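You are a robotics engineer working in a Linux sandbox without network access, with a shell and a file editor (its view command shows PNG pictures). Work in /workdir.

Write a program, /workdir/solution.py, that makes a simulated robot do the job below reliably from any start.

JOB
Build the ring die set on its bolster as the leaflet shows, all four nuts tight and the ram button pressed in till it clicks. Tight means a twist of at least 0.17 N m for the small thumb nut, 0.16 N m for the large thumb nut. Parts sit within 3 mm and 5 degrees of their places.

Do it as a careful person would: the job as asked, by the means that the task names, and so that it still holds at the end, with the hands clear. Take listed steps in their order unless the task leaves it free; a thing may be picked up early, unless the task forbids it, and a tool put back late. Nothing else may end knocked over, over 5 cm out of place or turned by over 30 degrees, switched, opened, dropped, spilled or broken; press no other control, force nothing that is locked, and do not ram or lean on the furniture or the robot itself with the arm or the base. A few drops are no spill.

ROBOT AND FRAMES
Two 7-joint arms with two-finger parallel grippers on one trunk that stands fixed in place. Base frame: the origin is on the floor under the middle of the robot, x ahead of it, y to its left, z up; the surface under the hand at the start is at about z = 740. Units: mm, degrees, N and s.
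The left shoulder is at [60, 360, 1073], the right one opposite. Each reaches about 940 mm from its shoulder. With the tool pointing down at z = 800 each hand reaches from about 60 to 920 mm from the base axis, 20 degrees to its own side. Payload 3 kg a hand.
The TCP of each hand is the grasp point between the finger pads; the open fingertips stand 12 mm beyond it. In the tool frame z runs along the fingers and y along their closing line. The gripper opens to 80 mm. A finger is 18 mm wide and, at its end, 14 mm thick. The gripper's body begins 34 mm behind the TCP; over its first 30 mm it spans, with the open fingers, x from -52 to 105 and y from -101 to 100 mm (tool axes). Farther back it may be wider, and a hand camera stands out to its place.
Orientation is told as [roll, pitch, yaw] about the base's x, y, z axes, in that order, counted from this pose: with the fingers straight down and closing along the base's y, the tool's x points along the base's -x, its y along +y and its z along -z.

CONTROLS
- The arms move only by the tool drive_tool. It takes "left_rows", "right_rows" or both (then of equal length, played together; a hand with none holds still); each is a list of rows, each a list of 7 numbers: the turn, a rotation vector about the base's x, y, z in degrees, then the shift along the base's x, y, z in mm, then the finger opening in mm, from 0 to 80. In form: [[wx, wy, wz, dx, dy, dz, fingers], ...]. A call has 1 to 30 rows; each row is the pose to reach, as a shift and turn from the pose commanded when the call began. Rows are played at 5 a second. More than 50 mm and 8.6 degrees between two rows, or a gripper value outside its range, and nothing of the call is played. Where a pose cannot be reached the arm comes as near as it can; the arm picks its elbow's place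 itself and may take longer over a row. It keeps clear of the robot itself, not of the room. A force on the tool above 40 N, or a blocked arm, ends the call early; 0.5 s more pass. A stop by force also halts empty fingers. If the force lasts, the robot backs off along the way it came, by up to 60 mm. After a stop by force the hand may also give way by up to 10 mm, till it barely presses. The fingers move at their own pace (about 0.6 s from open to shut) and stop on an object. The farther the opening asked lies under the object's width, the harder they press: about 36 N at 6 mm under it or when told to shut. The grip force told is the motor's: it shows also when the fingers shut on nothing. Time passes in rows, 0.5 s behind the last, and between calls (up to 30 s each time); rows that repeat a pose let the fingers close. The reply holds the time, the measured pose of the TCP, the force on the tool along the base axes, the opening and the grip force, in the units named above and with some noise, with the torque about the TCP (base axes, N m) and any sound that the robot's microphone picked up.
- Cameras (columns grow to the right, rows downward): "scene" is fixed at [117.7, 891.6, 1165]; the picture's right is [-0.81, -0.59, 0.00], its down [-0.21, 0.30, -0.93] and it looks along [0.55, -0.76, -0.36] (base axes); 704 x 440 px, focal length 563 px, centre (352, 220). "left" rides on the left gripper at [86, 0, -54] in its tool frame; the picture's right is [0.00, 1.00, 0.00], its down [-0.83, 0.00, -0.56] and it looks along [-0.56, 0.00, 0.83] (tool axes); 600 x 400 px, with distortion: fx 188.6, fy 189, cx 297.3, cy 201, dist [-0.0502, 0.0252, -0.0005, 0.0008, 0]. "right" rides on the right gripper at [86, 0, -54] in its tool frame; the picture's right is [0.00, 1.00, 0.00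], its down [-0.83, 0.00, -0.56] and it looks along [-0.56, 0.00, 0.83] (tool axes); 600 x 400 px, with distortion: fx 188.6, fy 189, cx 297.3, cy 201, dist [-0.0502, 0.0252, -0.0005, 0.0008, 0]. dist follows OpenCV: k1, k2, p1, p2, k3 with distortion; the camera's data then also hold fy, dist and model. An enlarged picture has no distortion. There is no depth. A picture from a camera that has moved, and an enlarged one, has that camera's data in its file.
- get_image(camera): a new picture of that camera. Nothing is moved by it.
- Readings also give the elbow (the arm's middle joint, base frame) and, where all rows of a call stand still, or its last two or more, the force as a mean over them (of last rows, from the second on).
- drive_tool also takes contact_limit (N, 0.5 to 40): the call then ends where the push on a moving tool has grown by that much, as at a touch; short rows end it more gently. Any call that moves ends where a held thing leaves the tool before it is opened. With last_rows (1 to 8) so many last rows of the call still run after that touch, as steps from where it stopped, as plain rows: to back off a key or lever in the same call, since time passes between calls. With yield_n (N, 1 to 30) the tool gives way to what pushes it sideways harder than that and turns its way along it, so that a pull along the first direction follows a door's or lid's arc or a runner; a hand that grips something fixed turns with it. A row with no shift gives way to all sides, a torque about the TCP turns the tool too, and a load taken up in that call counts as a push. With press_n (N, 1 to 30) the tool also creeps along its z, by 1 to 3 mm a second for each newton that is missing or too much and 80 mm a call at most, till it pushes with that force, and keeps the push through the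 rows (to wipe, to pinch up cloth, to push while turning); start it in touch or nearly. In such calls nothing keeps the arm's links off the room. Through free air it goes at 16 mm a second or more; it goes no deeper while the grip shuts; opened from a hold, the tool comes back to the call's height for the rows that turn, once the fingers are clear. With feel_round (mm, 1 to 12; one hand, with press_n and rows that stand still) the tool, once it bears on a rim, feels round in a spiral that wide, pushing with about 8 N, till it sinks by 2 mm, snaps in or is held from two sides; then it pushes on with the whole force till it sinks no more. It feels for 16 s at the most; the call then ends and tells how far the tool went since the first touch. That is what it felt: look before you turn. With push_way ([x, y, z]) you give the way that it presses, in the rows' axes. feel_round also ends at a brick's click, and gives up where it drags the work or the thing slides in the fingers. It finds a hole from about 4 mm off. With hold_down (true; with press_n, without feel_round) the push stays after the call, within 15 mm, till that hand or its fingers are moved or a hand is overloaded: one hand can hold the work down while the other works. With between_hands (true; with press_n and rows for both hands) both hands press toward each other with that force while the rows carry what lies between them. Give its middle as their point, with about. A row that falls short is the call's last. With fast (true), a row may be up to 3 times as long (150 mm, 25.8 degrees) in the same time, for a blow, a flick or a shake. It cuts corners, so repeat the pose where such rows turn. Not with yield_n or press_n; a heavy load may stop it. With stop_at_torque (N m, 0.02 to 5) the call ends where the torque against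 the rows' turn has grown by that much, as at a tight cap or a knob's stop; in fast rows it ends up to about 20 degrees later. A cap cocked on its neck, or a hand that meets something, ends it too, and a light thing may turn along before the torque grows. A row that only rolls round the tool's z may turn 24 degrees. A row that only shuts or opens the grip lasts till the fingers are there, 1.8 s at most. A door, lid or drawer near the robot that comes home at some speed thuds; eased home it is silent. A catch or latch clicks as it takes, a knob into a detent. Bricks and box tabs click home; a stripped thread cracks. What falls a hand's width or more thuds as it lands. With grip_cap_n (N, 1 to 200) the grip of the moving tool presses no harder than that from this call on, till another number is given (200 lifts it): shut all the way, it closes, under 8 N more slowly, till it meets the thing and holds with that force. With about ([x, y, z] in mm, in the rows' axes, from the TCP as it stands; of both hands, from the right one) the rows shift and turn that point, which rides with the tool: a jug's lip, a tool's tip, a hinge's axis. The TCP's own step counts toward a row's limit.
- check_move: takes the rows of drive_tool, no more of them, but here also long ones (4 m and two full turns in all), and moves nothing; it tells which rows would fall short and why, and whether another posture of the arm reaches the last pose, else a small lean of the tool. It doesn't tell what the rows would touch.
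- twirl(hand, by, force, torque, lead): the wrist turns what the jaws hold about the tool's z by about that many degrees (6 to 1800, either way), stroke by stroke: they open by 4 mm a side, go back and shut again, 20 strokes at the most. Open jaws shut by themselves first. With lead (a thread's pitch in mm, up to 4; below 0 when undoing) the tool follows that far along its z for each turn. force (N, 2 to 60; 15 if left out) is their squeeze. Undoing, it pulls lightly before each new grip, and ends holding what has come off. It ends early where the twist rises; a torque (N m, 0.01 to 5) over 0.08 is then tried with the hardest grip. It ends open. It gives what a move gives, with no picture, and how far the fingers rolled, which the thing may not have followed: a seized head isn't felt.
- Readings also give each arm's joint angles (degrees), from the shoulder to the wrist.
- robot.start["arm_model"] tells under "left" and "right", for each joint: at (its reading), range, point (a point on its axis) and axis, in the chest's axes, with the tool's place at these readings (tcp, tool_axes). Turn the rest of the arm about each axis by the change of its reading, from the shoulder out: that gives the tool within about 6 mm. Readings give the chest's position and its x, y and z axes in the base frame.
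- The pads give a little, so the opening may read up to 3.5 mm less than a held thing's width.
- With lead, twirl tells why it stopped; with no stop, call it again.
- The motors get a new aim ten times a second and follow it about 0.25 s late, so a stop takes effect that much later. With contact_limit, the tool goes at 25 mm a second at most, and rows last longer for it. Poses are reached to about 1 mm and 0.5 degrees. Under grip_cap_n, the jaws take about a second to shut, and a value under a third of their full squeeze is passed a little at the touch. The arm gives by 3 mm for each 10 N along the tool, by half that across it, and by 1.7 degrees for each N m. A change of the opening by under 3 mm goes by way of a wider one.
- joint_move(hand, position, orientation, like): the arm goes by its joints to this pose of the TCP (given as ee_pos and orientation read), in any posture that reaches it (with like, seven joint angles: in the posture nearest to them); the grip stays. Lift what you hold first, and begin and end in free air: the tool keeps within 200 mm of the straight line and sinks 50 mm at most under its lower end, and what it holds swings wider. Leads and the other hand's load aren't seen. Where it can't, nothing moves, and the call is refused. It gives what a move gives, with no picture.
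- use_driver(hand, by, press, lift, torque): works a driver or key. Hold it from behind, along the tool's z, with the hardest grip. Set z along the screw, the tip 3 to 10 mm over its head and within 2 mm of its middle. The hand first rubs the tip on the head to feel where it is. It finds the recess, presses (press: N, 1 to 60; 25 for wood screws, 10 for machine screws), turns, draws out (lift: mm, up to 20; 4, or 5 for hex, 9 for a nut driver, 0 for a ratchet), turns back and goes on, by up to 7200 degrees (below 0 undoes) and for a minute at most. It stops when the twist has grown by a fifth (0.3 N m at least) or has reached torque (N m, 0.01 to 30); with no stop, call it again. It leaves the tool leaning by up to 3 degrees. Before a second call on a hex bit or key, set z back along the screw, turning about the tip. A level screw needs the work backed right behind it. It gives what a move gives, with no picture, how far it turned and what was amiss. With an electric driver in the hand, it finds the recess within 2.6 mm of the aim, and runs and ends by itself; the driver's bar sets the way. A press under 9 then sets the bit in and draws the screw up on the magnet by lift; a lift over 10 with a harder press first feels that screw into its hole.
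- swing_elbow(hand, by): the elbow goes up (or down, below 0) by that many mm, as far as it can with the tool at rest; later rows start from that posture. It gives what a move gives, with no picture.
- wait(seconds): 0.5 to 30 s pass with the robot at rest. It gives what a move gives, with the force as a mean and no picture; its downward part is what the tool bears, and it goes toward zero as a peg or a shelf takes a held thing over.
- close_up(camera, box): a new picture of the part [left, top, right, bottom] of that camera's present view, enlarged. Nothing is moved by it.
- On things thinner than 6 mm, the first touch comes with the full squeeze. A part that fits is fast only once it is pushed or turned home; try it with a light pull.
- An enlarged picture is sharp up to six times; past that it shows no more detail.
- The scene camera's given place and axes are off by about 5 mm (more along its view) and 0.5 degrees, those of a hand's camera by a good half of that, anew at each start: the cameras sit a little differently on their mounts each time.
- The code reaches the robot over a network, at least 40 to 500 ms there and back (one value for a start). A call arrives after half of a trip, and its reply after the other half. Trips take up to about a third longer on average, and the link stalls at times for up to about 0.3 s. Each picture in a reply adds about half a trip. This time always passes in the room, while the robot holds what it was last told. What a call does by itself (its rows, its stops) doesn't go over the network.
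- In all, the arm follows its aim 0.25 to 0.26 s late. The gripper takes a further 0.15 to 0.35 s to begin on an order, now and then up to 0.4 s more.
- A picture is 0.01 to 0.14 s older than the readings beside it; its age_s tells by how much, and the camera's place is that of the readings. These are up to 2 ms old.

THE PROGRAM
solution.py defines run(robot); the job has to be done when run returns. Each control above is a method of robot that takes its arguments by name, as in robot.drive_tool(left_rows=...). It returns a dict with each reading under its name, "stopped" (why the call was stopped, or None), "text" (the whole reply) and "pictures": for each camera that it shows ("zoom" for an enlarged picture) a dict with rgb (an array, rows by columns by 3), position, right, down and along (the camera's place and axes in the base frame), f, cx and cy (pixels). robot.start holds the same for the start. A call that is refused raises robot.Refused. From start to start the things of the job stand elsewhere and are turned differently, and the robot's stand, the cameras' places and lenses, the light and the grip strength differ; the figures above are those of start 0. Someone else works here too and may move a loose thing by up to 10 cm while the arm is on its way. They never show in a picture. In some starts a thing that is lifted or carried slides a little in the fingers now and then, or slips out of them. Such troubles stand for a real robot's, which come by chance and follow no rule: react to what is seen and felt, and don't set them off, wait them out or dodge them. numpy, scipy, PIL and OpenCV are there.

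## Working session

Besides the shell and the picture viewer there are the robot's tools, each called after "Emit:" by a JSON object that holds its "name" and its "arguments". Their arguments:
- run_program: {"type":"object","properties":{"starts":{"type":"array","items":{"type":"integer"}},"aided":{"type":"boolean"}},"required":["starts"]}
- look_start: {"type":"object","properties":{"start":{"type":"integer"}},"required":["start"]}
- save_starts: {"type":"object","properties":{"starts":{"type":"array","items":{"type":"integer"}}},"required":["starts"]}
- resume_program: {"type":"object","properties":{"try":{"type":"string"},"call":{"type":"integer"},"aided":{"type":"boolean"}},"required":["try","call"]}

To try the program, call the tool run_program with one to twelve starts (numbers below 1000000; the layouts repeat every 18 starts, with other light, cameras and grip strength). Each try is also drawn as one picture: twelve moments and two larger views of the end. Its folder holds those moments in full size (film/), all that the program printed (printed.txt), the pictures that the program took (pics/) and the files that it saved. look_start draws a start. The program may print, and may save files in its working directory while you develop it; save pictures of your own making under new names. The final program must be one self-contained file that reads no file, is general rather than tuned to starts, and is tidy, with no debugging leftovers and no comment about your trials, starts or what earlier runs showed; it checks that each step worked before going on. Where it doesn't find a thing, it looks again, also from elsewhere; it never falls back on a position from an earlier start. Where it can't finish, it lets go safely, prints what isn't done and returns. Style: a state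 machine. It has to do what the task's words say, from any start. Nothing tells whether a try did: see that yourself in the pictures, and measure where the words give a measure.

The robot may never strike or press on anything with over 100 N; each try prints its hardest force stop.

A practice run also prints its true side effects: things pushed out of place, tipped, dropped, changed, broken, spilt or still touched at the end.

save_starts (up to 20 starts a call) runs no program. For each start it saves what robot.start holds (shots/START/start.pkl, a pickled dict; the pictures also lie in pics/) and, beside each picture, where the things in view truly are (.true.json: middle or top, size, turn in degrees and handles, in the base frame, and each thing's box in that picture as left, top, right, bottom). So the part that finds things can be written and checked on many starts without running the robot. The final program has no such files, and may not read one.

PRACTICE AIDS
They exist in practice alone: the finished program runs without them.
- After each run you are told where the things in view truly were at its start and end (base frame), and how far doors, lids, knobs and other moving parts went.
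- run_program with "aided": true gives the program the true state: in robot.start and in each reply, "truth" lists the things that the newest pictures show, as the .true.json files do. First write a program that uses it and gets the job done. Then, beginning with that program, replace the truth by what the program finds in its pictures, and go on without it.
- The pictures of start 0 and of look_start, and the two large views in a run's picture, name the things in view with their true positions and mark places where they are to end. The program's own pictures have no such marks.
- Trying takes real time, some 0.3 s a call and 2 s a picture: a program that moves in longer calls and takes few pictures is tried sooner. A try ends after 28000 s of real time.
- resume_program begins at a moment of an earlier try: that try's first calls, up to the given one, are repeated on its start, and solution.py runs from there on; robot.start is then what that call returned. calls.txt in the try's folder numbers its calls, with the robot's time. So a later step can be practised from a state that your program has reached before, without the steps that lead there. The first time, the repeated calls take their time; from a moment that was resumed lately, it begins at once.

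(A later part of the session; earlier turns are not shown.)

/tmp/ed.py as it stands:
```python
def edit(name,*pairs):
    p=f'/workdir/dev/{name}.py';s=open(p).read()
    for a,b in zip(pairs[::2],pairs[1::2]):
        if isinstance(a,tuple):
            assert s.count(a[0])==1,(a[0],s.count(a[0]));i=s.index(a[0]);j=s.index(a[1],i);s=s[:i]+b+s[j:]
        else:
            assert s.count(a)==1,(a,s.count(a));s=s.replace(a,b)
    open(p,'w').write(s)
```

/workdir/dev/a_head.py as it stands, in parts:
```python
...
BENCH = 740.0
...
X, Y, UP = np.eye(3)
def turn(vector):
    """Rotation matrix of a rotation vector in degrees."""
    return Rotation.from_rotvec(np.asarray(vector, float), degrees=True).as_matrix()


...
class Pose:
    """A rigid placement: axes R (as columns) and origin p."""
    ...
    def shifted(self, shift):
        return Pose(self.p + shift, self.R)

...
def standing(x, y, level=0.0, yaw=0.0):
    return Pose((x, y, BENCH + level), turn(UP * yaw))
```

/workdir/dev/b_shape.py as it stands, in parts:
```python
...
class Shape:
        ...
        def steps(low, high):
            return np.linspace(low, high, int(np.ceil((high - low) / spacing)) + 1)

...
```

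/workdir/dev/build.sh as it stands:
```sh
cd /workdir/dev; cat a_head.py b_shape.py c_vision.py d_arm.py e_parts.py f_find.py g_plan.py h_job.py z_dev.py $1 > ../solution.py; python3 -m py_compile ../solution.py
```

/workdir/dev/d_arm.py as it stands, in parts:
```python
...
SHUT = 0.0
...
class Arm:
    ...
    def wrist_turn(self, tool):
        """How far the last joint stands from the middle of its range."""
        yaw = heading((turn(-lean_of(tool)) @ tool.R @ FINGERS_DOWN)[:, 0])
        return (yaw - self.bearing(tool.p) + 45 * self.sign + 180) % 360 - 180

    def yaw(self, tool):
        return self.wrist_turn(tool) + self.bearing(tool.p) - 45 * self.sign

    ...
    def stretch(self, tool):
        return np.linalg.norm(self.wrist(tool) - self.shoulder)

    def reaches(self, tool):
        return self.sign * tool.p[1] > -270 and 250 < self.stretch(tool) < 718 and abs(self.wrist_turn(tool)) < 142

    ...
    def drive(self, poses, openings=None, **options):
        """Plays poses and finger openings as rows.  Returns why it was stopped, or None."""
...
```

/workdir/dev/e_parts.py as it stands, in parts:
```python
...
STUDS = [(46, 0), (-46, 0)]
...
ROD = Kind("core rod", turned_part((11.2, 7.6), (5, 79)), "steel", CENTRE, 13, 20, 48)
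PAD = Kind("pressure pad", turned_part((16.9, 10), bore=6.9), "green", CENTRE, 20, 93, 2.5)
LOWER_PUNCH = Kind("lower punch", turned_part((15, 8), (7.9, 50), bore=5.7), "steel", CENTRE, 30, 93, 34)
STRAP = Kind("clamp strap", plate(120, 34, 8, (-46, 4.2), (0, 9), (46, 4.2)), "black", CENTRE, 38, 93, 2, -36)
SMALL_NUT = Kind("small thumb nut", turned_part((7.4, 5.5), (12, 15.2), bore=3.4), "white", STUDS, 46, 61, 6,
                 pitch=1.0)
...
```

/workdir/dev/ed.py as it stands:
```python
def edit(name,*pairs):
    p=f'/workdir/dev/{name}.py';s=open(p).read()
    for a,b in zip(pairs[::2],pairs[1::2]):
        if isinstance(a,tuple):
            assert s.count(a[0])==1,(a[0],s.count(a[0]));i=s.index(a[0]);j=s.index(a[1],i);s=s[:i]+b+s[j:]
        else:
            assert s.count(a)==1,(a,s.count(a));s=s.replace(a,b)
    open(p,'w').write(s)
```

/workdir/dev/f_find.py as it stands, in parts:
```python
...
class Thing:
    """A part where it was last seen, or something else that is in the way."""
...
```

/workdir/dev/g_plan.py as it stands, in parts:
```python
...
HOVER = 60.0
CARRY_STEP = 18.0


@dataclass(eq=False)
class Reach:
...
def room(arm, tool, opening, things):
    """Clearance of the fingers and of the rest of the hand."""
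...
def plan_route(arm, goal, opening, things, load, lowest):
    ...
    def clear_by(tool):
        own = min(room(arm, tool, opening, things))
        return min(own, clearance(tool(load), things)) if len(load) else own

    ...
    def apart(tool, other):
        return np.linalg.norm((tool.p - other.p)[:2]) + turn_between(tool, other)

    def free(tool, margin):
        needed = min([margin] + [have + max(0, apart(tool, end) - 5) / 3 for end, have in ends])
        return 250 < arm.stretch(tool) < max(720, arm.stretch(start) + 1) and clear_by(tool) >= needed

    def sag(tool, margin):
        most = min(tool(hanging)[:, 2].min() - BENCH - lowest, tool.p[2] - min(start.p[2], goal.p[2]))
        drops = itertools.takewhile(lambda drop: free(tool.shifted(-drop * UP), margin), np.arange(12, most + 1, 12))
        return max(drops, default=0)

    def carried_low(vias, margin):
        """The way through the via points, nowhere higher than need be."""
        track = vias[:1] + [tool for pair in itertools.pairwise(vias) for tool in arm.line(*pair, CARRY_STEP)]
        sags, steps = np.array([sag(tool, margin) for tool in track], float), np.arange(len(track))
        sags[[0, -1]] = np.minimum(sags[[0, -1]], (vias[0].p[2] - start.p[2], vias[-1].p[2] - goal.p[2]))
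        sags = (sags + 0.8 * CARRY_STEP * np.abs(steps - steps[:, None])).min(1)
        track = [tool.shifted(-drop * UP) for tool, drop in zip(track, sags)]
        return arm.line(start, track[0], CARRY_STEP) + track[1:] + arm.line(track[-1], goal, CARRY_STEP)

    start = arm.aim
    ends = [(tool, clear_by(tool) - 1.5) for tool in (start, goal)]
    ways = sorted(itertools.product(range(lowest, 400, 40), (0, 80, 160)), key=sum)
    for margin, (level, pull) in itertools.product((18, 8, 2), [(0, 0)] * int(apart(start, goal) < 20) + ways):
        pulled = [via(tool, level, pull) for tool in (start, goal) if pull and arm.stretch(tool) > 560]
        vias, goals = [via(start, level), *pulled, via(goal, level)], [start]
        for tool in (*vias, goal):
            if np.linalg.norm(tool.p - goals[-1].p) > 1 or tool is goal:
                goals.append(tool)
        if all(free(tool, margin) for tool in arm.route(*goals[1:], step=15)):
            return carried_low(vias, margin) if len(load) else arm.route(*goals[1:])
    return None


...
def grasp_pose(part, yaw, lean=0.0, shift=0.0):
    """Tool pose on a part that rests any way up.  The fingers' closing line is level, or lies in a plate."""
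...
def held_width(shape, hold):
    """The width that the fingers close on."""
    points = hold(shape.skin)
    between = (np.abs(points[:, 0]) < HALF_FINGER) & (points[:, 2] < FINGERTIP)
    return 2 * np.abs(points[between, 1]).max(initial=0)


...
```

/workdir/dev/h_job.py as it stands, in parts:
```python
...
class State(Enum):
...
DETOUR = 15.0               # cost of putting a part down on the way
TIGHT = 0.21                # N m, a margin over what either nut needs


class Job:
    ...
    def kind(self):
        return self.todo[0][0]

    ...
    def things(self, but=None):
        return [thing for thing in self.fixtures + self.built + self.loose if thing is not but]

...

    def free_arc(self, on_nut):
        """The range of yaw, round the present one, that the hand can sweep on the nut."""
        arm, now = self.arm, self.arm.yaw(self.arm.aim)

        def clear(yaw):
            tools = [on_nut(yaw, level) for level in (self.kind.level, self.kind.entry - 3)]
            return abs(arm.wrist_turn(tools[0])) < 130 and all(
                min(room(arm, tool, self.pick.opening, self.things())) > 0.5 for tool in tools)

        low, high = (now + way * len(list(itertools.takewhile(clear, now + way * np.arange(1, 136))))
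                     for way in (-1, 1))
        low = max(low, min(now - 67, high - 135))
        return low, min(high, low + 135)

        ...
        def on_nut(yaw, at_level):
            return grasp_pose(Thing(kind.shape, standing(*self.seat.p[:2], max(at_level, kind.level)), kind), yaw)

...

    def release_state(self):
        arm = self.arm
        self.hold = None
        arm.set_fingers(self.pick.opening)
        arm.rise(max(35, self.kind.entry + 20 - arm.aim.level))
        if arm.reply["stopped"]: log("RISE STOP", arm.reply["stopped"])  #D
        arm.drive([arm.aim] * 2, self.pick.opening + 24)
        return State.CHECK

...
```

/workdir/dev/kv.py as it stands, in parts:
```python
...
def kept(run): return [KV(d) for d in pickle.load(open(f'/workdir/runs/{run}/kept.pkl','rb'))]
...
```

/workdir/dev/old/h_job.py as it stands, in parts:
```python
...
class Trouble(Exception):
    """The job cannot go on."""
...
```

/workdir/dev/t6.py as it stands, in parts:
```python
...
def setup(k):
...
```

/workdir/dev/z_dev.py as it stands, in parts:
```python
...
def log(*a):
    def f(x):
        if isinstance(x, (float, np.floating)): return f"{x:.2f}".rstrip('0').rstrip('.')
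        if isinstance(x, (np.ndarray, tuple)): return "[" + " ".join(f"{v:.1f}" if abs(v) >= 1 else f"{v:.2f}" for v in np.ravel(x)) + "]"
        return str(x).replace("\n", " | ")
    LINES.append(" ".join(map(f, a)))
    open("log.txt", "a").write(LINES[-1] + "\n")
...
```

```bash
cd /workdir/dev; mkdir -p old/v22; cp ?_*.py old/v22/; cat > /tmp/a.py <<'EOF'
from t6 import *
job,R=setup(0)
job.loose=[]
def seat(kind,at): return job.bolster@Pose((*at,kind.level),turn(UP*kind.yaw))
job.built=[Thing(k.shape,seat(k,k.seats[0]),k) for k in (ROD,PAD,LOWER_PUNCH,STRAP)]
arm=job.right
for at in STUDS:
  for base in (0,180):
    for lean,shift in ((0,0),(5,0),(-5,0),(10,0),(-10,0),(15,0),(-15,0),(0,4),(0,-4)):
        nut=Thing(SMALL_NUT.shape,seat(SMALL_NUT,at),SMALL_NUT)
        ok=[y for y in range(-45,46) if min(room(arm,grasp_pose(nut,base+y,lean,shift),34,job.things()))>1.5]
        print(at,base,lean,shift,(min(ok),max(ok),len(ok)) if ok else None, np.round(room(arm,grasp_pose(nut,base,lean,shift),34,job.things()),1))
EOF
./r /tmp/a.py
```

```text
(46, 0) 0 0 0 (-12, 12, 25) [ 6. 15.]
(46, 0) 0 5 0 (-8, 8, 17) [ 6. 10.]
(46, 0) 0 -5 0 (-16, 15, 32) [ 6.  19.1]
(46, 0) 0 10 0 (-3, 3, 7) [5.9 4.8]
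(46, 0) 0 -10 0 (-19, 19, 39) [ 5.9 23.3]
(46, 0) 0 15 0 None [ 5.9 -0.6]
(46, 0) 0 -15 0 (-22, 22, 45) [ 5.9 25. ]
(46, 0) 0 0 4 (-9, 9, 19) [ 6. 11.]
(46, 0) 0 0 -4 (-15, 15, 31) [ 6. 19.]
(46, 0) 180 0 0 (-12, 12, 25) [ 6. 15.]
(46, 0) 180 5 0 (-16, 15, 32) [ 6.  19.1]
(46, 0) 180 -5 0 (-8, 8, 17) [ 6. 10.]
(46, 0) 180 10 0 (-19, 19, 39) [ 5.9 23.3]
(46, 0) 180 -10 0 (-3, 3, 7) [5.9 4.8]
(46, 0) 180 15 0 (-22, 22, 45) [ 5.9 25. ]
(46, 0) 180 -15 0 None [ 5.9 -0.6]
(46, 0) 180 0 4 (-15, 15, 31) [ 6. 15.]
(46, 0) 180 0 -4 (-9, 9, 19) [ 6. 11.]
(-46, 0) 0 0 0 (-12, 12, 25) [ 6. 15.]
(-46, 0) 0 5 0 (-16, 15, 32) [ 6.  19.1]
(-46, 0) 0 -5 0 (-8, 8, 17) [ 6. 10.]
(-46, 0) 0 10 0 (-19, 19, 39) [ 5.9 23.3]
(-46, 0) 0 -10 0 (-3, 3, 7) [5.9 4.8]
(-46, 0) 0 15 0 (-22, 22, 45) [ 5.9 25. ]
(-46, 0) 0 -15 0 None [ 5.9 -0.6]
(-46, 0) 0 0 4 (-15, 15, 31) [ 6. 15.]
(-46, 0) 0 0 -4 (-9, 9, 19) [ 6. 11.]
(-46, 0) 180 0 0 (-12, 12, 25) [ 6. 15.]
(-46, 0) 180 5 0 (-8, 8, 17) [ 6. 10.]
(-46, 0) 180 -5 0 (-16, 15, 32) [ 6.  19.1]
(-46, 0) 180 10 0 (-3, 3, 7) [5.9 4.8]
(-46, 0) 180 -10 0 (-19, 19, 39) [ 5.9 23.3]
(-46, 0) 180 15 0 None [ 5.9 -0.6]
(-46, 0) 180 -15 0 (-22, 22, 45) [ 5.9 25. ]
(-46, 0) 180 0 4 (-9, 9, 19) [ 6. 11.]
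(-46, 0) 180 0 -4 (-15, 15, 31) [ 6. 19.]
```

```bash
cd /workdir/dev; cat > /tmp/a.py <<'EOF'
from ed import edit
edit('g_plan', '''    def sag(tool, margin):
        most = min(tool(hanging)[:, 2].min() - BENCH - lowest, tool.p[2] - min(start.p[2], goal.p[2]))
        drops = itertools.takewhile(lambda drop: free(tool.shifted(-drop * UP), margin), np.arange(12, most + 1, 12))
        return max(drops, default=0)

    def carried_low(vias, margin):''', '''    def sag(tool):
        most = min(tool(hanging)[:, 2].min() - BENCH - lowest, tool.p[2] - min(start.p[2], goal.p[2]))
        lower = (tool.shifted(-drop * UP) for drop in np.arange(12, most + 1, 12))
        return 12 * len(list(itertools.takewhile(lambda low: in_reach(low) and clear_by(low) >= MARGINS[0], lower)))

    def carried_low(vias):''',
'''sag(tool, margin) for tool''', '''sag(tool) for tool''',
'''carried_low(vias, margin) if''', '''carried_low(vias) if''',
'''    def free(tool, margin):
        needed = min([margin] + [have + max(0, apart(tool, end) - 5) / 3 for end, have in ends])
        return 250 < arm.stretch(tool) < max(720, arm.stretch(start) + 1) and clear_by(tool) >= needed
''', '''    def in_reach(tool):
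        return 250 < arm.stretch(tool) < max(720, arm.stretch(start) + 1)

    def free(tool, margin):
        needed = min([margin] + [have + max(0, apart(tool, end) - 5) / 3 for end, have in ends])
        return in_reach(tool) and clear_by(tool) >= needed
''',
'''itertools.product((18, 8, 2), [(0, 0)]''', '''itertools.product(MARGINS, [(0, 0)]''',
'''CARRY_STEP = 18.0
''', '''CARRY_STEP = 18.0
MARGINS = 18, 8, 2      # of clearance on the way, the first that can be kept
''')
edit('h_job', ('    def free_arc(self, on_nut):', '    def release_state'), '''    def on_nut(self, level, yaw, lean=0.0):
        """Tool pose on the nut when it has run down to a level."""
        kind = self.kind
        return grasp_pose(Thing(kind.shape, standing(*self.seat.p[:2], max(level, kind.level)), kind), yaw, lean)

    def free_arc(self, lean):
        """The yaws, round the present one and in the order of tightening, that the hand can sweep on the nut."""
        arm, now = self.arm, self.arm.yaw(self.arm.aim)

        def clear(yaw):
            tools = [self.on_nut(level, yaw, lean) for level in (self.kind.level, self.kind.entry - 3)]
            return abs(arm.wrist_turn(tools[0])) < 130 and all(
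                min(room(arm, tool, self.pick.opening, self.things())) > 0.5 for tool in tools)

        low, high = (now + way * len(list(itertools.takewhile(clear, now + way * np.arange(1, 136))))
                     for way in (-1, 1))
        low = max(low, min(now - 67, high - 135))
        return np.arange(min(high, low + 135), low - 0.5, -1)

    def tighten_state(self):
        """Runs the nut down in light strokes; as soon as it is due or resists, tries it with the hardest grip.

        A weak grip slides over the knurl little above TIGHT, so the margin asked for shrinks with each try.
        """
        arm, kind = self.arm, self.kind
        level, width = (arm.pose @ self.hold).level, held_width(kind.shape, self.hold)
        grip, loose = width - 2.5, width + 5.5
        self.hold = None
        arcs = {lean: self.free_arc(lean) for lean in (0, 9, -9)}
        firm_lean = max(arcs, key=lambda lean: min(len(arcs[lean]), FIRM_ARC))
        sweep = arcs[0][0] - arcs[0][-1]
        log("arc", arcs[0][[0, -1]], firm_lean, arcs[firm_lean][[0, -1]], "from", level)  #D
        if sweep < 15:
            raise Trouble(f"no room to turn the {kind.name}")
        strokes, twist, resisted = max(1, round(130 / sweep)), 0.0, 0
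        while not self.fastened and level > kind.level - 4 and resisted < 20:
            here, back, forth = (self.on_nut(level, yaw) for yaw in (arm.yaw(arm.aim), *arcs[0][[0, -1]]))
            if twist:
                here = self.on_nut(level, np.clip(arm.yaw(arm.aim), *arcs[0][[-1, 0]]))
            stopped = arm.drive([arm.aim, here] + ([back, back, forth, forth] * strokes)[:-1],
                                [loose, loose] + ([loose, grip, grip, loose] * strokes)[:-1], stop_at_torque=0.3)
            log("strokes", level, "twist", arm.twist, "F", arm.force, arm.gap, stopped and stopped[:90], "t", arm.reply["time"])  #D
            if stopped or resisted or arm.twist > 0.09 or level < kind.level - 0.2:
                tools = [self.on_nut(level, yaw, firm_lean) for yaw in arcs[firm_lean][1:-1][:FIRM_ARC:2]]
                twist = self.firm_twist(tools, loose)
                self.fastened = twist > TIGHT + max(0.0, 0.05 - 0.005 * resisted)
            if twist > 0.6 * TIGHT:
                grip, resisted = SHUT, resisted + 1
            else:
                level -= strokes * sweep / 360 * kind.pitch
        if self.fastened:
            print(f"The {kind.name} stands a twist of {twist:.2f} N m.")
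        return State.RELEASE

    def firm_twist(self, tools, loose):
        """Turns the nut step by step through the tool poses.  Returns the most that it stood over three steps."""
        arm, twists, most = self.arm, [0.0, 0.0], 0.0
        arm.drive([arm.aim, tools[len(tools) // 2], tools[0], tools[0], tools[0]], [loose] * 4 + [SHUT])
        for tool in tools[1:]:
            arm.drive([tool] * 2)
            twists.append(arm.twist)
            most = max(most, np.mean(twists[-3:]))
            if most > TIGHT + 0.05:
                break
        log("firm", most, np.array(twists[2:]), arm.force, "grip", arm.reply[arm.side + "_finger_force"])  #D
        return most

''', '''TIGHT = 0.21                # N m, a margin over what either nut needs
''', '''TIGHT = 0.175               # N m, enough for either nut
FIRM_ARC = 38               # degrees, more than from one flat of a nut's knurl to the next
''')
EOF
./r /tmp/a.py; grep -n "def tighten_state" -A52 h_job.py
```

```text
491:    def tighten_state(self):
492-        """Runs the nut down in light strokes; as soon as it is due or resists, tries it with the hardest grip.
493-
494-        A weak grip slides over the knurl little above TIGHT, so the margin asked for shrinks with each try.
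495-        """
496-        arm, kind = self.arm, self.kind
497-        level, width = (arm.pose @ self.hold).level, held_width(kind.shape, self.hold)
498-        grip, loose = width - 2.5, width + 5.5
499-        self.hold = None
500-        arcs = {lean: self.free_arc(lean) for lean in (0, 9, -9)}
501-        firm_lean = max(arcs, key=lambda lean: min(len(arcs[lean]), FIRM_ARC))
502-        sweep = arcs[0][0] - arcs[0][-1]
503-        log("arc", arcs[0][[0, -1]], firm_lean, arcs[firm_lean][[0, -1]], "from", level)  #D
504-        if sweep < 15:
505-            raise Trouble(f"no room to turn the {kind.name}")
506-        strokes, twist, resisted = max(1, round(130 / sweep)), 0.0, 0
507-        while not self.fastened and level > kind.level - 4 and resisted < 20:
508-            here, back, forth = (self.on_nut(level, yaw) for yaw in (arm.yaw(arm.aim), *arcs[0][[0, -1]]))
509-            if twist:
510-                here = self.on_nut(level, np.clip(arm.yaw(arm.aim), *arcs[0][[-1, 0]]))
511-            stopped = arm.drive([arm.aim, here] + ([back, back, forth, forth] * strokes)[:-1],
512-                                [loose, loose] + ([loose, grip, grip, loose] * strokes)[:-1], stop_at_torque=0.3)
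513-            log("strokes", level, "twist", arm.twist, "F", arm.force, arm.gap, stopped and stopped[:90], "t", arm.reply["time"])  #D
514-            if stopped or resisted or arm.twist > 0.09 or level < kind.level - 0.2:
515-                tools = [self.on_nut(level, yaw, firm_lean) for yaw in arcs[firm_lean][1:-1][:FIRM_ARC:2]]
516-                twist = self.firm_twist(tools, loose)
517-                self.fastened = twist > TIGHT + max(0.0, 0.05 - 0.005 * resisted)
518-            if twist > 0.6 * TIGHT:
519-                grip, resisted = SHUT, resisted + 1
520-            else:
521-                level -= strokes * sweep / 360 * kind.pitch
522-        if self.fastened:
523-            print(f"The {kind.name} stands a twist of {twist:.2f} N m.")
524-        return State.RELEASE
525-
526-    def firm_twist(self, tools, loose):
527-        """Turns the nut step by step through the tool poses.  Returns the most that it stood over three steps."""
528-        arm, twists, most = self.arm, [0.0, 0.0], 0.0
529-        arm.drive([arm.aim, tools[len(tools) // 2], tools[0], tools[0], tools[0]], [loose] * 4 + [SHUT])
530-        for tool in tools[1:]:
531-            arm.drive([tool] * 2)
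532-            twists.append(arm.twist)
533-            most = max(most, np.mean(twists[-3:]))
534-            if most > TIGHT + 0.05:
535-                break
536-        log("firm", most, np.array(twists[2:]), arm.force, "grip", arm.reply[arm.side + "_finger_force"])  #D
537-        return most
538-
539-    def release_state(self):
540-        arm = self.arm
541-        self.hold = None
542-        arm.set_fingers(self.pick.opening)
543-        arm.rise(max(35, self.kind.entry + 20 - arm.aim.level))
```

```bash
cd /workdir/dev; cat > /tmp/a.py <<'EOF'
from ed import edit
edit('h_job', '''            if twist:
                here = self.on_nut(level, np.clip(arm.yaw(arm.aim), *arcs[0][[-1, 0]]))
''', '',
'''        arm, twists, most = self.arm, [0.0, 0.0], 0.0
        arm.drive([arm.aim, tools[len(tools) // 2], tools[0], tools[0], tools[0]], [loose] * 4 + [SHUT])
''', '''        arm, middle, twists, most = self.arm, tools[len(tools) // 2], [0.0, 0.0], 0.0
        arm.drive([arm.aim, middle, tools[0], tools[0], tools[0]], [loose] * 4 + [SHUT])
''',
'''"_finger_force"])  #D
        return most
''', '''"_finger_force"])  #D
        arm.drive([arm.aim, middle], loose)
        return most
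''',
'''            return abs(arm.wrist_turn(tools[0])) < 130 and all(''', '''            return abs(arm.wrist_turn(tools[0])) < 130 and (not lean or arm.reaches(tools[0])) and all(''')
EOF
./r /tmp/a.py; cat > x_nut.py <<'EOF'

# practice only: how far does each way of twisting turn the nut
class Enough(Exception): pass
_tighten, _firm, _choose = Job.tighten_state, Job.firm_twist, Job.choose_state
def nut(self):
    arm = self.arm
    r = self.robot.close_up(camera=arm.side, box=[249, 166, 351, 234])
    t = r.get("truth"); t = t if isinstance(t, list) else t["things"]
    n = [x for x in t if "nut" in x["name"] and np.linalg.norm(np.array(x["centre"][:2]) - self.seat.p[:2]) < 9]
    return n[0]["yaw"] if n else np.nan
def choose_state(self):
    s = _choose(self)
    if s is State.LOCATE and self.kind is SMALL_NUT:
        t = self.robot.start["truth"]; t = t if isinstance(t, list) else t["things"]
        c = [x for x in t if x["name"] == "small thumb nut"][0]["centre"]
        self.part = min((p for p in self.loose if p.kind is SMALL_NUT), key=lambda p: np.linalg.norm(p.pose.p[:2] - c[:2]))
    return s
LAST = []
def traced(self, tools, loose, tag):
    arm, middle, out, tw = self.arm, tools[len(tools) // 2], [], [0, 0]
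    arm.drive([arm.aim, middle, tools[0], tools[0], tools[0]], [loose] * 4 + [SHUT])
    for tool in tools[1:]:
        arm.drive([tool] * 2); tw.append(arm.twist); out.append(f"{100 * arm.twist:.0f}/{nut(self):.0f}")
    log(tag, " ".join(out), arm.reply[arm.side + "_finger_force"]); arm.drive([arm.aim, middle], loose)
    return max(np.mean(tw[i:i + 3]) for i in range(len(tw) - 2))
def firm_twist(self, tools, loose):
    LAST[:] = tools, loose
    if not CAP[0]: return traced(self, tools, loose, "traced")
    m = _firm(self, tools, loose); log("nut", nut(self)); return m
CAP = [0]
def tighten_state(self):
    CAP[0] = self.bolster.p[0] < 640
    if CAP[0]: self.arm.drive([self.arm.aim] * 3, grip_cap_n=22)
    _tighten(self)
    self.arm.drive([self.arm.aim] * 3, grip_cap_n=200)
    for i in range(3): traced(self, *LAST, "full")
    raise Enough
Job.tighten_state, Job.firm_twist, Job.choose_state = tighten_state, firm_twist, choose_state
def run(robot):
    try: Job(robot).run()
    except Enough: pass
EOF
sed -i "s/elif a\[0\]=='arc' and .*/elif a[0]=='arc': print('arc',round(a[1][0]-a[1][1]),a[2],round(a[3][0]-a[3][1]),end=' ')/" t6.py; sh build.sh; (./r t6.py 13 > /tmp/o1.txt 2>&1 &) ; ./r t6.py 11 > /tmp/o2.txt 2>&1; sleep 10; cat /tmp/o1.txt /tmp/o2.txt; sh build.sh x_nut.py
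```

```text
L 13 [core rod r direct False cost 5 lean 35 room 25,23] [spot [ 581. -158.] lean 35 tilt 0] arc 26 -9 38 arc 26 9 38 [die spring r direct False cost 2 lean 15 room 25,25] [spot [521. -58.] lean 15 tilt 0] [stop collar r direct False cost 14 lean 30 room 25,13] [spot [ 541. -118.] lean 30 tilt 0] arc 135 0 135 arc 135 0 135 [upper punch r direct False cost 0 lean 0 room 25,25] [spot [ 581. -238.] lean 0 tilt 0] [ram button r direct False cost 9 lean 0 room 3,25] [spot [ 581. -238.] lean 0 tilt 0] | left 0 calls 367 t 1000 cpu 93
L 11 [slide left 0 [ -45. -135.    0.] ] arc 26 -9 38 arc 26 9 38 [guide bush r direct False cost 5 lean 25 room 25,18] [spot [ 592. -382.] lean 25 tilt 0] arc 135 0 135 [large thumb nut l direct False cost 16 lean 25 room 16,10] [spot [612. 338.] lean 25 tilt 0] arc 135 0 135 | left 0 calls 341 t 937 cpu 94
```

Emit:
{"name": "run_program", "arguments": {"starts": [368,371,367,373], "aided": true}}

```text
start 368: the program ran to its end; ended at 863 s after 418 calls; force stops 0; side effects: none; picture: runs/026_start368/film.png
truly, at the start (base frame, mm): core rod middle [648.0, -219.0, 779.0], turned 37.0 degrees; pressure pad middle [489.0, -127.0, 745.0], turned 162.0 degrees; lower punch middle [420.0, -272.0, 765.0], turned -91.0 degrees; clamp strap middle [451.0, -40.0, 744.0], turned 87.0 degrees; die spring middle [870.0, -317.0, 761.0], turned 32.0 degrees; guide bush middle [739.0, -342.0, 748.0], turned -150.0 degrees; stop collar middle [486.0, -428.0, 757.0], turned 68.0 degrees; die spring middle [742.0, -187.0, 761.0], turned -32.0 degrees; guide bush middle [485.0, -220.0, 748.0], turned 139.0 degrees; stop collar middle [584.0, -339.0, 757.0], turned 159.0 degrees; die plate middle [843.0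, 268.0, 746.0], turned 0.0 degrees; ring die middle [759.0, -22.0, 752.0], turned -150.0 degrees; top plate middle [532.0, 314.0, 745.0], turned 67.0 degrees; upper punch middle [770.0, -533.0, 764.0], turned 5.0 degrees; ram button middle [590.0, -540.0, 771.0], turned -169.0 degrees; small thumb nut middle [855.0, -414.0, 748.0], turned 168.0 degrees
truly, at the end (base frame, mm): core rod middle [615.0, -114.0, 791.0], turned 10.0 degrees; pressure pad middle [615.0, -115.0, 765.0], turned 157.0 degrees; lower punch middle [615.0, -114.0, 795.0], turned -89.0 degrees; clamp strap middle [615.0, -115.0, 782.0], turned 90.0 degrees; die spring middle [870.0, -317.0, 761.0], turned 32.0 degrees; guide bush middle [739.0, -342.0, 748.0], turned -150.0 degrees; stop collar middle [486.0, -428.0, 757.0], turned 68.0 degrees; die spring middle [742.0, -187.0, 761.0], turned -32.0 degrees; guide bush middle [485.0, -220.0, 748.0], turned 139.0 degrees; stop collar middle [584.0, -339.0, 757.0], turned 159.0 degrees; die plate middle [843.0, 268.0, 746.0], turned 0.0 degrees; ring die middle [759.0, -22.0, 752.0], turned -150.0 degrees; top plate middle [532.0, 314.0, 745.0], turned 67.0 degrees; upper punch middle [770.0, -533.0, 764.0], turned 5.0 degrees; ram button middle [590.0, -540.0, 771.0], turned -169.0 degrees; small thumb nut middle [661.0, -115.0, 793.0], turned 98.0 degrees
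The small thumb nut stands a twist of 0.20 N m.

start 371: the program ran to its end; ended at 863 s after 414 calls; force stops 0; side effects: none; picture: runs/026_start371/film.png
truly, at the start (base frame, mm): core rod middle [372.0, -23.0, 779.0], turned 67.0 degrees; pressure pad middle [688.0, -264.0, 745.0], turned 172.0 degrees; lower punch middle [583.0, -53.0, 765.0], turned -35.0 degrees; clamp strap middle [752.0, 67.0, 744.0], turned -170.0 degrees; die spring middle [482.0, -347.0, 761.0], turned -179.0 degrees; guide bush middle [511.0, 154.0, 748.0], turned 107.0 degrees; stop collar middle [638.0, -152.0, 757.0], turned 62.0 degrees; die spring middle [642.0, -88.0, 761.0], turned 134.0 degrees; guide bush middle [857.0, -256.0, 748.0], turned 0.0 degrees; stop collar middle [382.0, -241.0, 757.0], turned 115.0 degrees; die plate middle [374.0, 198.0, 746.0], turned -161.0 degrees; ring die middle [735.0, -422.0, 752.0], turned 92.0 degrees; top plate middle [703.0, 254.0, 745.0], turned -25.0 degrees; upper punch middle [758.0, -192.0, 764.0], turned -67.0 degrees; ram button middle [552.0, -227.0, 771.0], turned 174.0 degrees; small thumb nut middle [781.0, -240.0, 748.0], turned -175.0 degrees
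truly, at the end (base frame, mm): core rod middle [614.0, 85.0, 791.0], turned 108.0 degrees; pressure pad middle [614.0, 85.0, 765.0], turned -138.0 degrees; lower punch middle [614.0, 85.0, 795.0], turned -39.0 degrees; clamp strap middle [614.0, 86.0, 782.0], turned -90.0 degrees; die spring middle [482.0, -347.0, 761.0], turned -179.0 degrees; guide bush middle [511.0, 154.0, 748.0], turned 107.0 degrees; stop collar middle [638.0, -152.0, 757.0], turned 62.0 degrees; die spring middle [642.0, -88.0, 761.0], turned 134.0 degrees; guide bush middle [857.0, -256.0, 748.0], turned 0.0 degrees; stop collar middle [382.0, -241.0, 757.0], turned 115.0 degrees; die plate middle [374.0, 198.0, 746.0], turned -161.0 degrees; ring die middle [735.0, -422.0, 752.0], turned 92.0 degrees; top plate middle [703.0, 254.0, 745.0], turned -25.0 degrees; upper punch middle [758.0, -192.0, 764.0], turned -67.0 degrees; ram button middle [552.0, -227.0, 771.0], turned 174.0 degrees; small thumb nut middle [661.0, 85.0, 793.0], turned -155.0 degrees
The small thumb nut stands a twist of 0.21 N m.

start 367: the program ran to its end; ended at 742 s after 332 calls; force stops 0; side effects: none; picture: runs/026_start367/film.png
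truly, at the start (base frame, mm): core rod middle [473.0, -127.0, 779.0], turned -112.0 degrees; pressure pad middle [798.0, -293.0, 745.0], turned 105.0 degrees; lower punch middle [741.0, -126.0, 765.0], turned 105.0 degrees; clamp strap middle [655.0, 178.0, 744.0], turned -94.0 degrees; die spring middle [578.0, -340.0, 761.0], turned -5.0 degrees; guide bush middle [690.0, -325.0, 748.0], turned -160.0 degrees; stop collar middle [556.0, -200.0, 757.0], turned 148.0 degrees; die spring middle [558.0, -102.0, 761.0], turned 176.0 degrees; guide bush middle [651.0, -94.0, 748.0], turned 176.0 degrees; stop collar middle [496.0, -61.0, 757.0], turned -144.0 degrees; die plate middle [620.0, 287.0, 746.0], turned -6.0 degrees; ring die middle [778.0, 30.0, 752.0], turned -73.0 degrees; top plate middle [888.0, 447.0, 745.0], turned 5.0 degrees; upper punch middle [636.0, -154.0, 764.0], turned 108.0 degrees; ram button middle [577.0, -397.0, 771.0], turned 177.0 degrees; small thumb nut middle [830.0, -239.0, 748.0], turned -2.0 degrees
truly, at the end (base frame, mm): core rod middle [666.0, 34.0, 791.0], turned -72.0 degrees; pressure pad middle [665.0, 35.0, 765.0], turned 87.0 degrees; lower punch middle [666.0, 35.0, 795.0], turned 108.0 degrees; clamp strap middle [666.0, 36.0, 782.0], turned -90.0 degrees; die spring middle [578.0, -340.0, 761.0], turned -5.0 degrees; guide bush middle [690.0, -325.0, 748.0], turned -160.0 degrees; stop collar middle [556.0, -200.0, 757.0], turned 148.0 degrees; die spring middle [558.0, -102.0, 761.0], turned 176.0 degrees; guide bush middle [651.0, -94.0, 748.0], turned 176.0 degrees; stop collar middle [496.0, -61.0, 757.0], turned -144.0 degrees; die plate middle [620.0, 287.0, 746.0], turned -6.0 degrees; ring die middle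 [778.0, 30.0, 752.0], turned -73.0 degrees; top plate middle [888.0, 447.0, 745.0], turned 5.0 degrees; upper punch middle [636.0, -154.0, 764.0], turned 108.0 degrees; ram button middle [577.0, -397.0, 771.0], turned 177.0 degrees; small thumb nut middle [711.0, 35.0, 793.0], turned -9.0 degrees
The pressure pad slipped out of the fingers.
The small thumb nut stands a twist of 0.31 N m.

start 373: the program ran to its end; ended at 712 s after 331 calls; force stops 0; side effects: none; picture: runs/026_start373/film.png
truly, at the start (base frame, mm): core rod middle [916.0, -220.0, 779.0], turned -19.0 degrees; pressure pad middle [489.0, 100.0, 745.0], turned -164.0 degrees; lower punch middle [707.0, -25.0, 765.0], turned -64.0 degrees; clamp strap middle [507.0, 209.0, 744.0], turned -170.0 degrees; die spring middle [861.0, -159.0, 761.0], turned 74.0 degrees; guide bush middle [610.0, 218.0, 748.0], turned -42.0 degrees; stop collar middle [841.0, 28.0, 757.0], turned 157.0 degrees; die spring middle [767.0, 9.0, 761.0], turned -131.0 degrees; guide bush middle [572.0, -252.0, 748.0], turned 15.0 degrees; stop collar middle [638.0, 0.0, 757.0], turned 49.0 degrees; die plate middle [781.0, 415.0, 746.0], turned 16.0 degrees; ring die middle [481.0, -192.0, 752.0], turned 128.0 degrees; top plate middle [567.0, 523.0, 745.0], turned 99.0 degrees; upper punch middle [696.0, -209.0, 764.0], turned 173.0 degrees; ram button middle [794.0, -278.0, 771.0], turned -179.0 degrees; small thumb nut middle [553.0, -52.0, 748.0], turned 2.0 degrees
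truly, at the end (base frame, mm): core rod middle [715.0, 135.0, 791.0], turned 39.0 degrees; pressure pad middle [715.0, 135.0, 765.0], turned -151.0 degrees; lower punch middle [715.0, 135.0, 795.0], turned -59.0 degrees; clamp strap middle [715.0, 135.0, 782.0], turned -90.0 degrees; die spring middle [861.0, -159.0, 761.0], turned 74.0 degrees; guide bush middle [610.0, 218.0, 748.0], turned -42.0 degrees; stop collar middle [841.0, 28.0, 757.0], turned 157.0 degrees; die spring middle [767.0, 9.0, 761.0], turned -131.0 degrees; guide bush middle [572.0, -252.0, 748.0], turned 15.0 degrees; stop collar middle [638.0, 0.0, 757.0], turned 49.0 degrees; die plate middle [781.0, 415.0, 746.0], turned 16.0 degrees; ring die middle [481.0, -192.0, 752.0], turned 128.0 degrees; top plate middle [567.0, 523.0, 745.0], turned 99.0 degrees; upper punch middle [696.0, -209.0, 764.0], turned 173.0 degrees; ram button middle [794.0, -278.0, 771.0], turned -179.0 degrees; small thumb nut middle [761.0, 135.0, 793.0], turned -38.0 degrees
The small thumb nut stands a twist of 0.31 N m.
```

```bash
cd /workdir/runs; for d in 026_*; do echo $d; sed -n '/^arc/,$p' $d/log.txt | cut -c1-230 | grep -v "^strokes" | awk '/^firm/{printf "%s grip %s ", $2, $NF; next} {print}'; done
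```

```text
026_start367
arc [192.9 166.9] 9 [198.9 160.9] from 51.8
traced 27/9 29/7 21/6 30/5 23/5 24/4 19/4 21/4 13/4 18/4 12/3 8/3 10/3 16/3 22/3 26/3 31/2 36/1 36.1
full 20/1 18/1 30/0 33/-1 34/-1 25/-1 24/-2 33/-2 26/-2 23/-2 28/-3 20/-3 16/-3 17/-3 11/-3 2/-3 12/-3 22/-3 36.4
full 5/-3 13/-3 23/-3 23/-3 31/-4 40/-4 30/-5 33/-5 22/-5 28/-6 30/-6 25/-6 23/-6 23/-6 22/-6 17/-6 14/-6 20/-6 36.4
full 1/-6 6/-6 9/-6 20/-6 17/-6 31/-7 40/-7 37/-7 24/-8 26/-8 21/-8 26/-8 21/-9 16/-9 18/-9 17/-9 6/-9 -4/-9 36.1
026_start368
arc [12.3 -12.7] -9 [19.3 -18.7] from 52.1
0.17 grip 19.5 nut 121
0.2 grip 18.8 nut 118
0.19 grip 19.4 nut 116
0.17 grip 19.7 nut 114
0.16 grip 21.3 nut 112
0.2 grip 21 nut 111
full 16/111 15/111 15/111 4/111 0/111 19/111 26/111 26/110 31/109 31/108 35/106 23/106 29/106 28/105 27/105 13/105 12/105 11/104 40.7
full 30/104 26/104 21/104 22/104 -2/104 -1/104 -6/104 12/104 12/104 27/104 29/103 35/103 43/102 26/102 23/102 34/101 26/101 14/101 41.2
full 26/101 30/100 13/100 15/100 25/100 21/100 4/100 5/100 -10/100 3/100 17/100 20/100 32/100 32/99 36/99 22/99 40/98 31/98 40.8
026_start371
arc [12.6 -12.4] -9 [18.6 -19.4] from 52.1
0.21 grip 23.2 nut -136
0.2 grip 23.4 nut -139
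0.17 grip 21.1 nut -141
0.2 grip 21.5 nut -143
0.21 grip 21.5 nut -146
full 39/-146 47/-147 43/-148 23/-148 31/-148 36/-149 22/-149 20/-149 16/-149 19/-149 15/-149 13/-149 13/-149 2/-149 16/-149 26/-150 28/-150 31/-150 36.9
full 25/-150 12/-151 36/-151 32/-151 26/-152 44/-152 21/-152 28/-152 19/-152 17/-153 24/-153 12/-153 20/-153 3/-153 8/-153 8/-153 13/-153 25/-153 38
full 0/-153 12/-153 25/-153 37/-153 34/-154 26/-154 30/-154 25/-155 21/-155 30/-155 13/-155 10/-155 20/-155 9/-155 17/-155 -3/-155 -2/-155 15/-155 37.1
026_start373
arc [13.0 -13.0] -9 [19.0 -19.0] from 52.2
traced 20/-19 21/-20 19/-21 22/-22 13/-22 13/-22 20/-23 13/-23 8/-23 8/-23 2/-23 12/-23 15/-23 18/-23 16/-24 31/-26 35/-28 26/-29 31.1
full 16/-29 29/-29 26/-30 42/-31 17/-31 25/-32 21/-32 25/-32 10/-32 23/-33 14/-33 17/-33 10/-33 -6/-33 -4/-33 0/-33 13/-33 21/-33 31
full -4/-33 12/-33 17/-33 18/-33 35/-34 21/-34 28/-35 26/-35 22/-35 15/-35 22/-35 21/-35 2/-36 16/-36 3/-36 13/-36 -4/-36 9/-36 30.7
full 12/-36 7/-36 7/-36 18/-36 18/-36 24/-36 27/-36 29/-37 20/-37 19/-37 23/-37 16/-38 16/-38 15/-38 17/-38 16/-38 15/-38 6/-38 31.2
```

```bash
cd /workdir/dev; cat t9.py kv.py; cat > /tmp/a.py <<'EOF'
from kv import *
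K=[k for k in kept('022_start360') if k['tag']=='search'][:2]
print(len(K))
import cv2
ims=[cv2.imdecode(k['jpg'],1)[:,:,::-1] for k in K]
cv2.imwrite('/workdir/pics/m.png',np.hstack(ims))
EOF
./r /tmp/a.py
```

```text
# replays the searches of a run with the present finder
from kv import *
import re,itertools
def replay(run):
    V=kept(run);L=open(f'/workdir/runs/{run}/log.txt').read().split('\n');groups={}
    for v in V:
        if v.tag in('search','placed'): groups.setdefault((v.tag,v.d['line']),[]).append(v)
    for (tag,line),views in groups.items():
        kind=views[0].kind;known=scene(views[0]);t0=time.time()
        true=[l for l in L[:line+1] if l.startswith('TRUE '+kind.name)][-1:]
        true=re.sub(r'rel \[.*?\] | \[[-0-9., ]+\]$','',true[0][5+len(kind.name):]) if true else ''
        if tag=='placed':
            if float(L[line].split()[1])<.5:
                s=find_cocked(views,kind,views[0].seat,known);print(run[-3:],'cocked',kind.name,L[line][:11],'->',s.middle.round(),round(s.pose.tilt),round(s.score,2),'| true',true,'%.0fs'%(time.time()-t0))
            continue
        if os.environ.get("C"): continue
        l=next(l for l in L[line:] if l.startswith('SEARCH'));m=re.match(r'SEARCH \[(.*?)\] (\d+) \d+ (\[.*?\])(.*)',l);place=np.array(m[1].split(),float);r=float(m[2])
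        wanted=Counter(K[n] for n in eval(m[3]))
        grid=Grid(views,place-r-30,place+r+30,.8 if r==NEAR else 1.4)
        F=find_parts(grid,wanted,known,True,True) if r==NEAR else find_parts(grid,wanted+wanted+wanted,known,True,least=HINTED)
        print(run[-3:],int(r),place.round(),kind.name,'old',re.findall(r'[\d.]+(?= [a-z]|$)',m[4]),'->',*[f'{t.kind.name[-5:]} {t.middle.round()} t{t.pose.tilt:.0f} {t.score:.2f};' for t in F],'| true',true,'%.0fs'%(time.time()-t0))
for r in sys.argv[1:]: replay(r)
from lib import *
np.set_printoptions(suppress=True,linewidth=200,precision=2)
K={q.name:q for q in LEAFLET_ORDER+[HOLDER]}
class KV(View):
    def __init__(s,d):
        s.d=d;s.rgb=cv2.imdecode(d['jpg'],1);s.focal=d['f'];s.centre=d['centre'];s._c=Pose(*d['camera']);s._t=Pose(*d['tool'])
        s.tones=100*np.log(cv2.GaussianBlur(s.rgb.astype(np.float32),(0,0),0.8)+40)
        s.tag=d['tag'];s.kind=K.get(d['kind']) if d['kind'] else None;s.gap=d['gap'];s.fingers=Thing(finger_shape(s.gap),s._t)
        for n in('hold','seat','part','bolster'): setattr(s,n,Pose(*d[n]) if d.get(n) else None)
    camera=property(lambda s:s._c);tool=property(lambda s:s._t)
def kept(run): return [KV(d) for d in pickle.load(open(f'/workdir/runs/{run}/kept.pkl','rb'))]
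def label(im,t):
    im=im.copy();cv2.putText(im,t,(4,16),0,.55,(255,255,0),1,cv2.LINE_AA);return im
def scene(v):
    d=v.d;F=[Pose(*p) for p in d['fixtures']]
    return [Thing(s,p) for s,p in zip((BOLSTER,LEAFLET,LEAFLET_FOOT),F)]+[Thing(K[n].shape,Pose(*p),K[n]) for n,p in d['built']+d['loose']]Traceback (most recent call last):
  File "/tmp/a.py", line 2, in <module>
    K=[k for k in kept('022_start360') if k['tag']=='search'][:2]
                                          ~^^^^^^^
TypeError: 'KV' object is not subscriptable
```

View /workdir/pics/m.png

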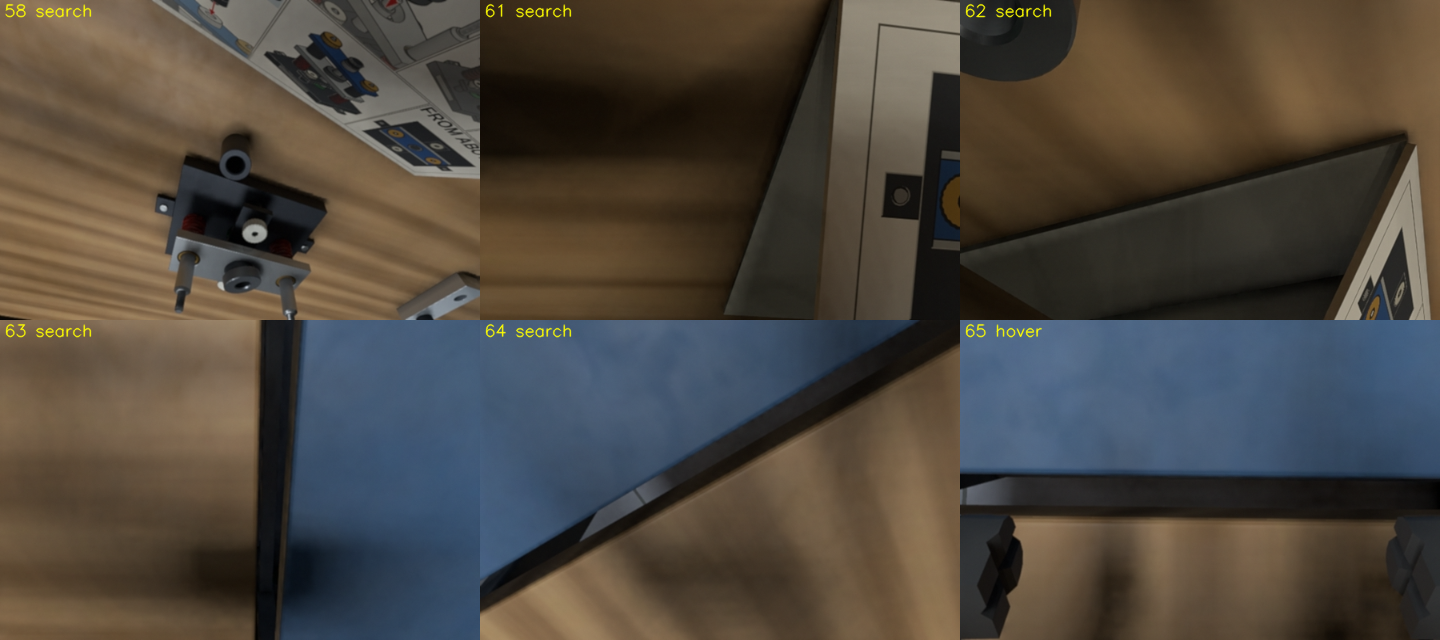

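```bash
cd /workdir/dev; cat > /tmp/a.py <<'EOF'
from kv import *
V=[k for k in kept('022_start360') if k.tag=='search'][:2]
cv2.imwrite('/workdir/pics/m.png',np.hstack([v.rgb[:,:,::-1] for v in V]))
EOF
./r /tmp/a.py
```

```text
(no output)
```

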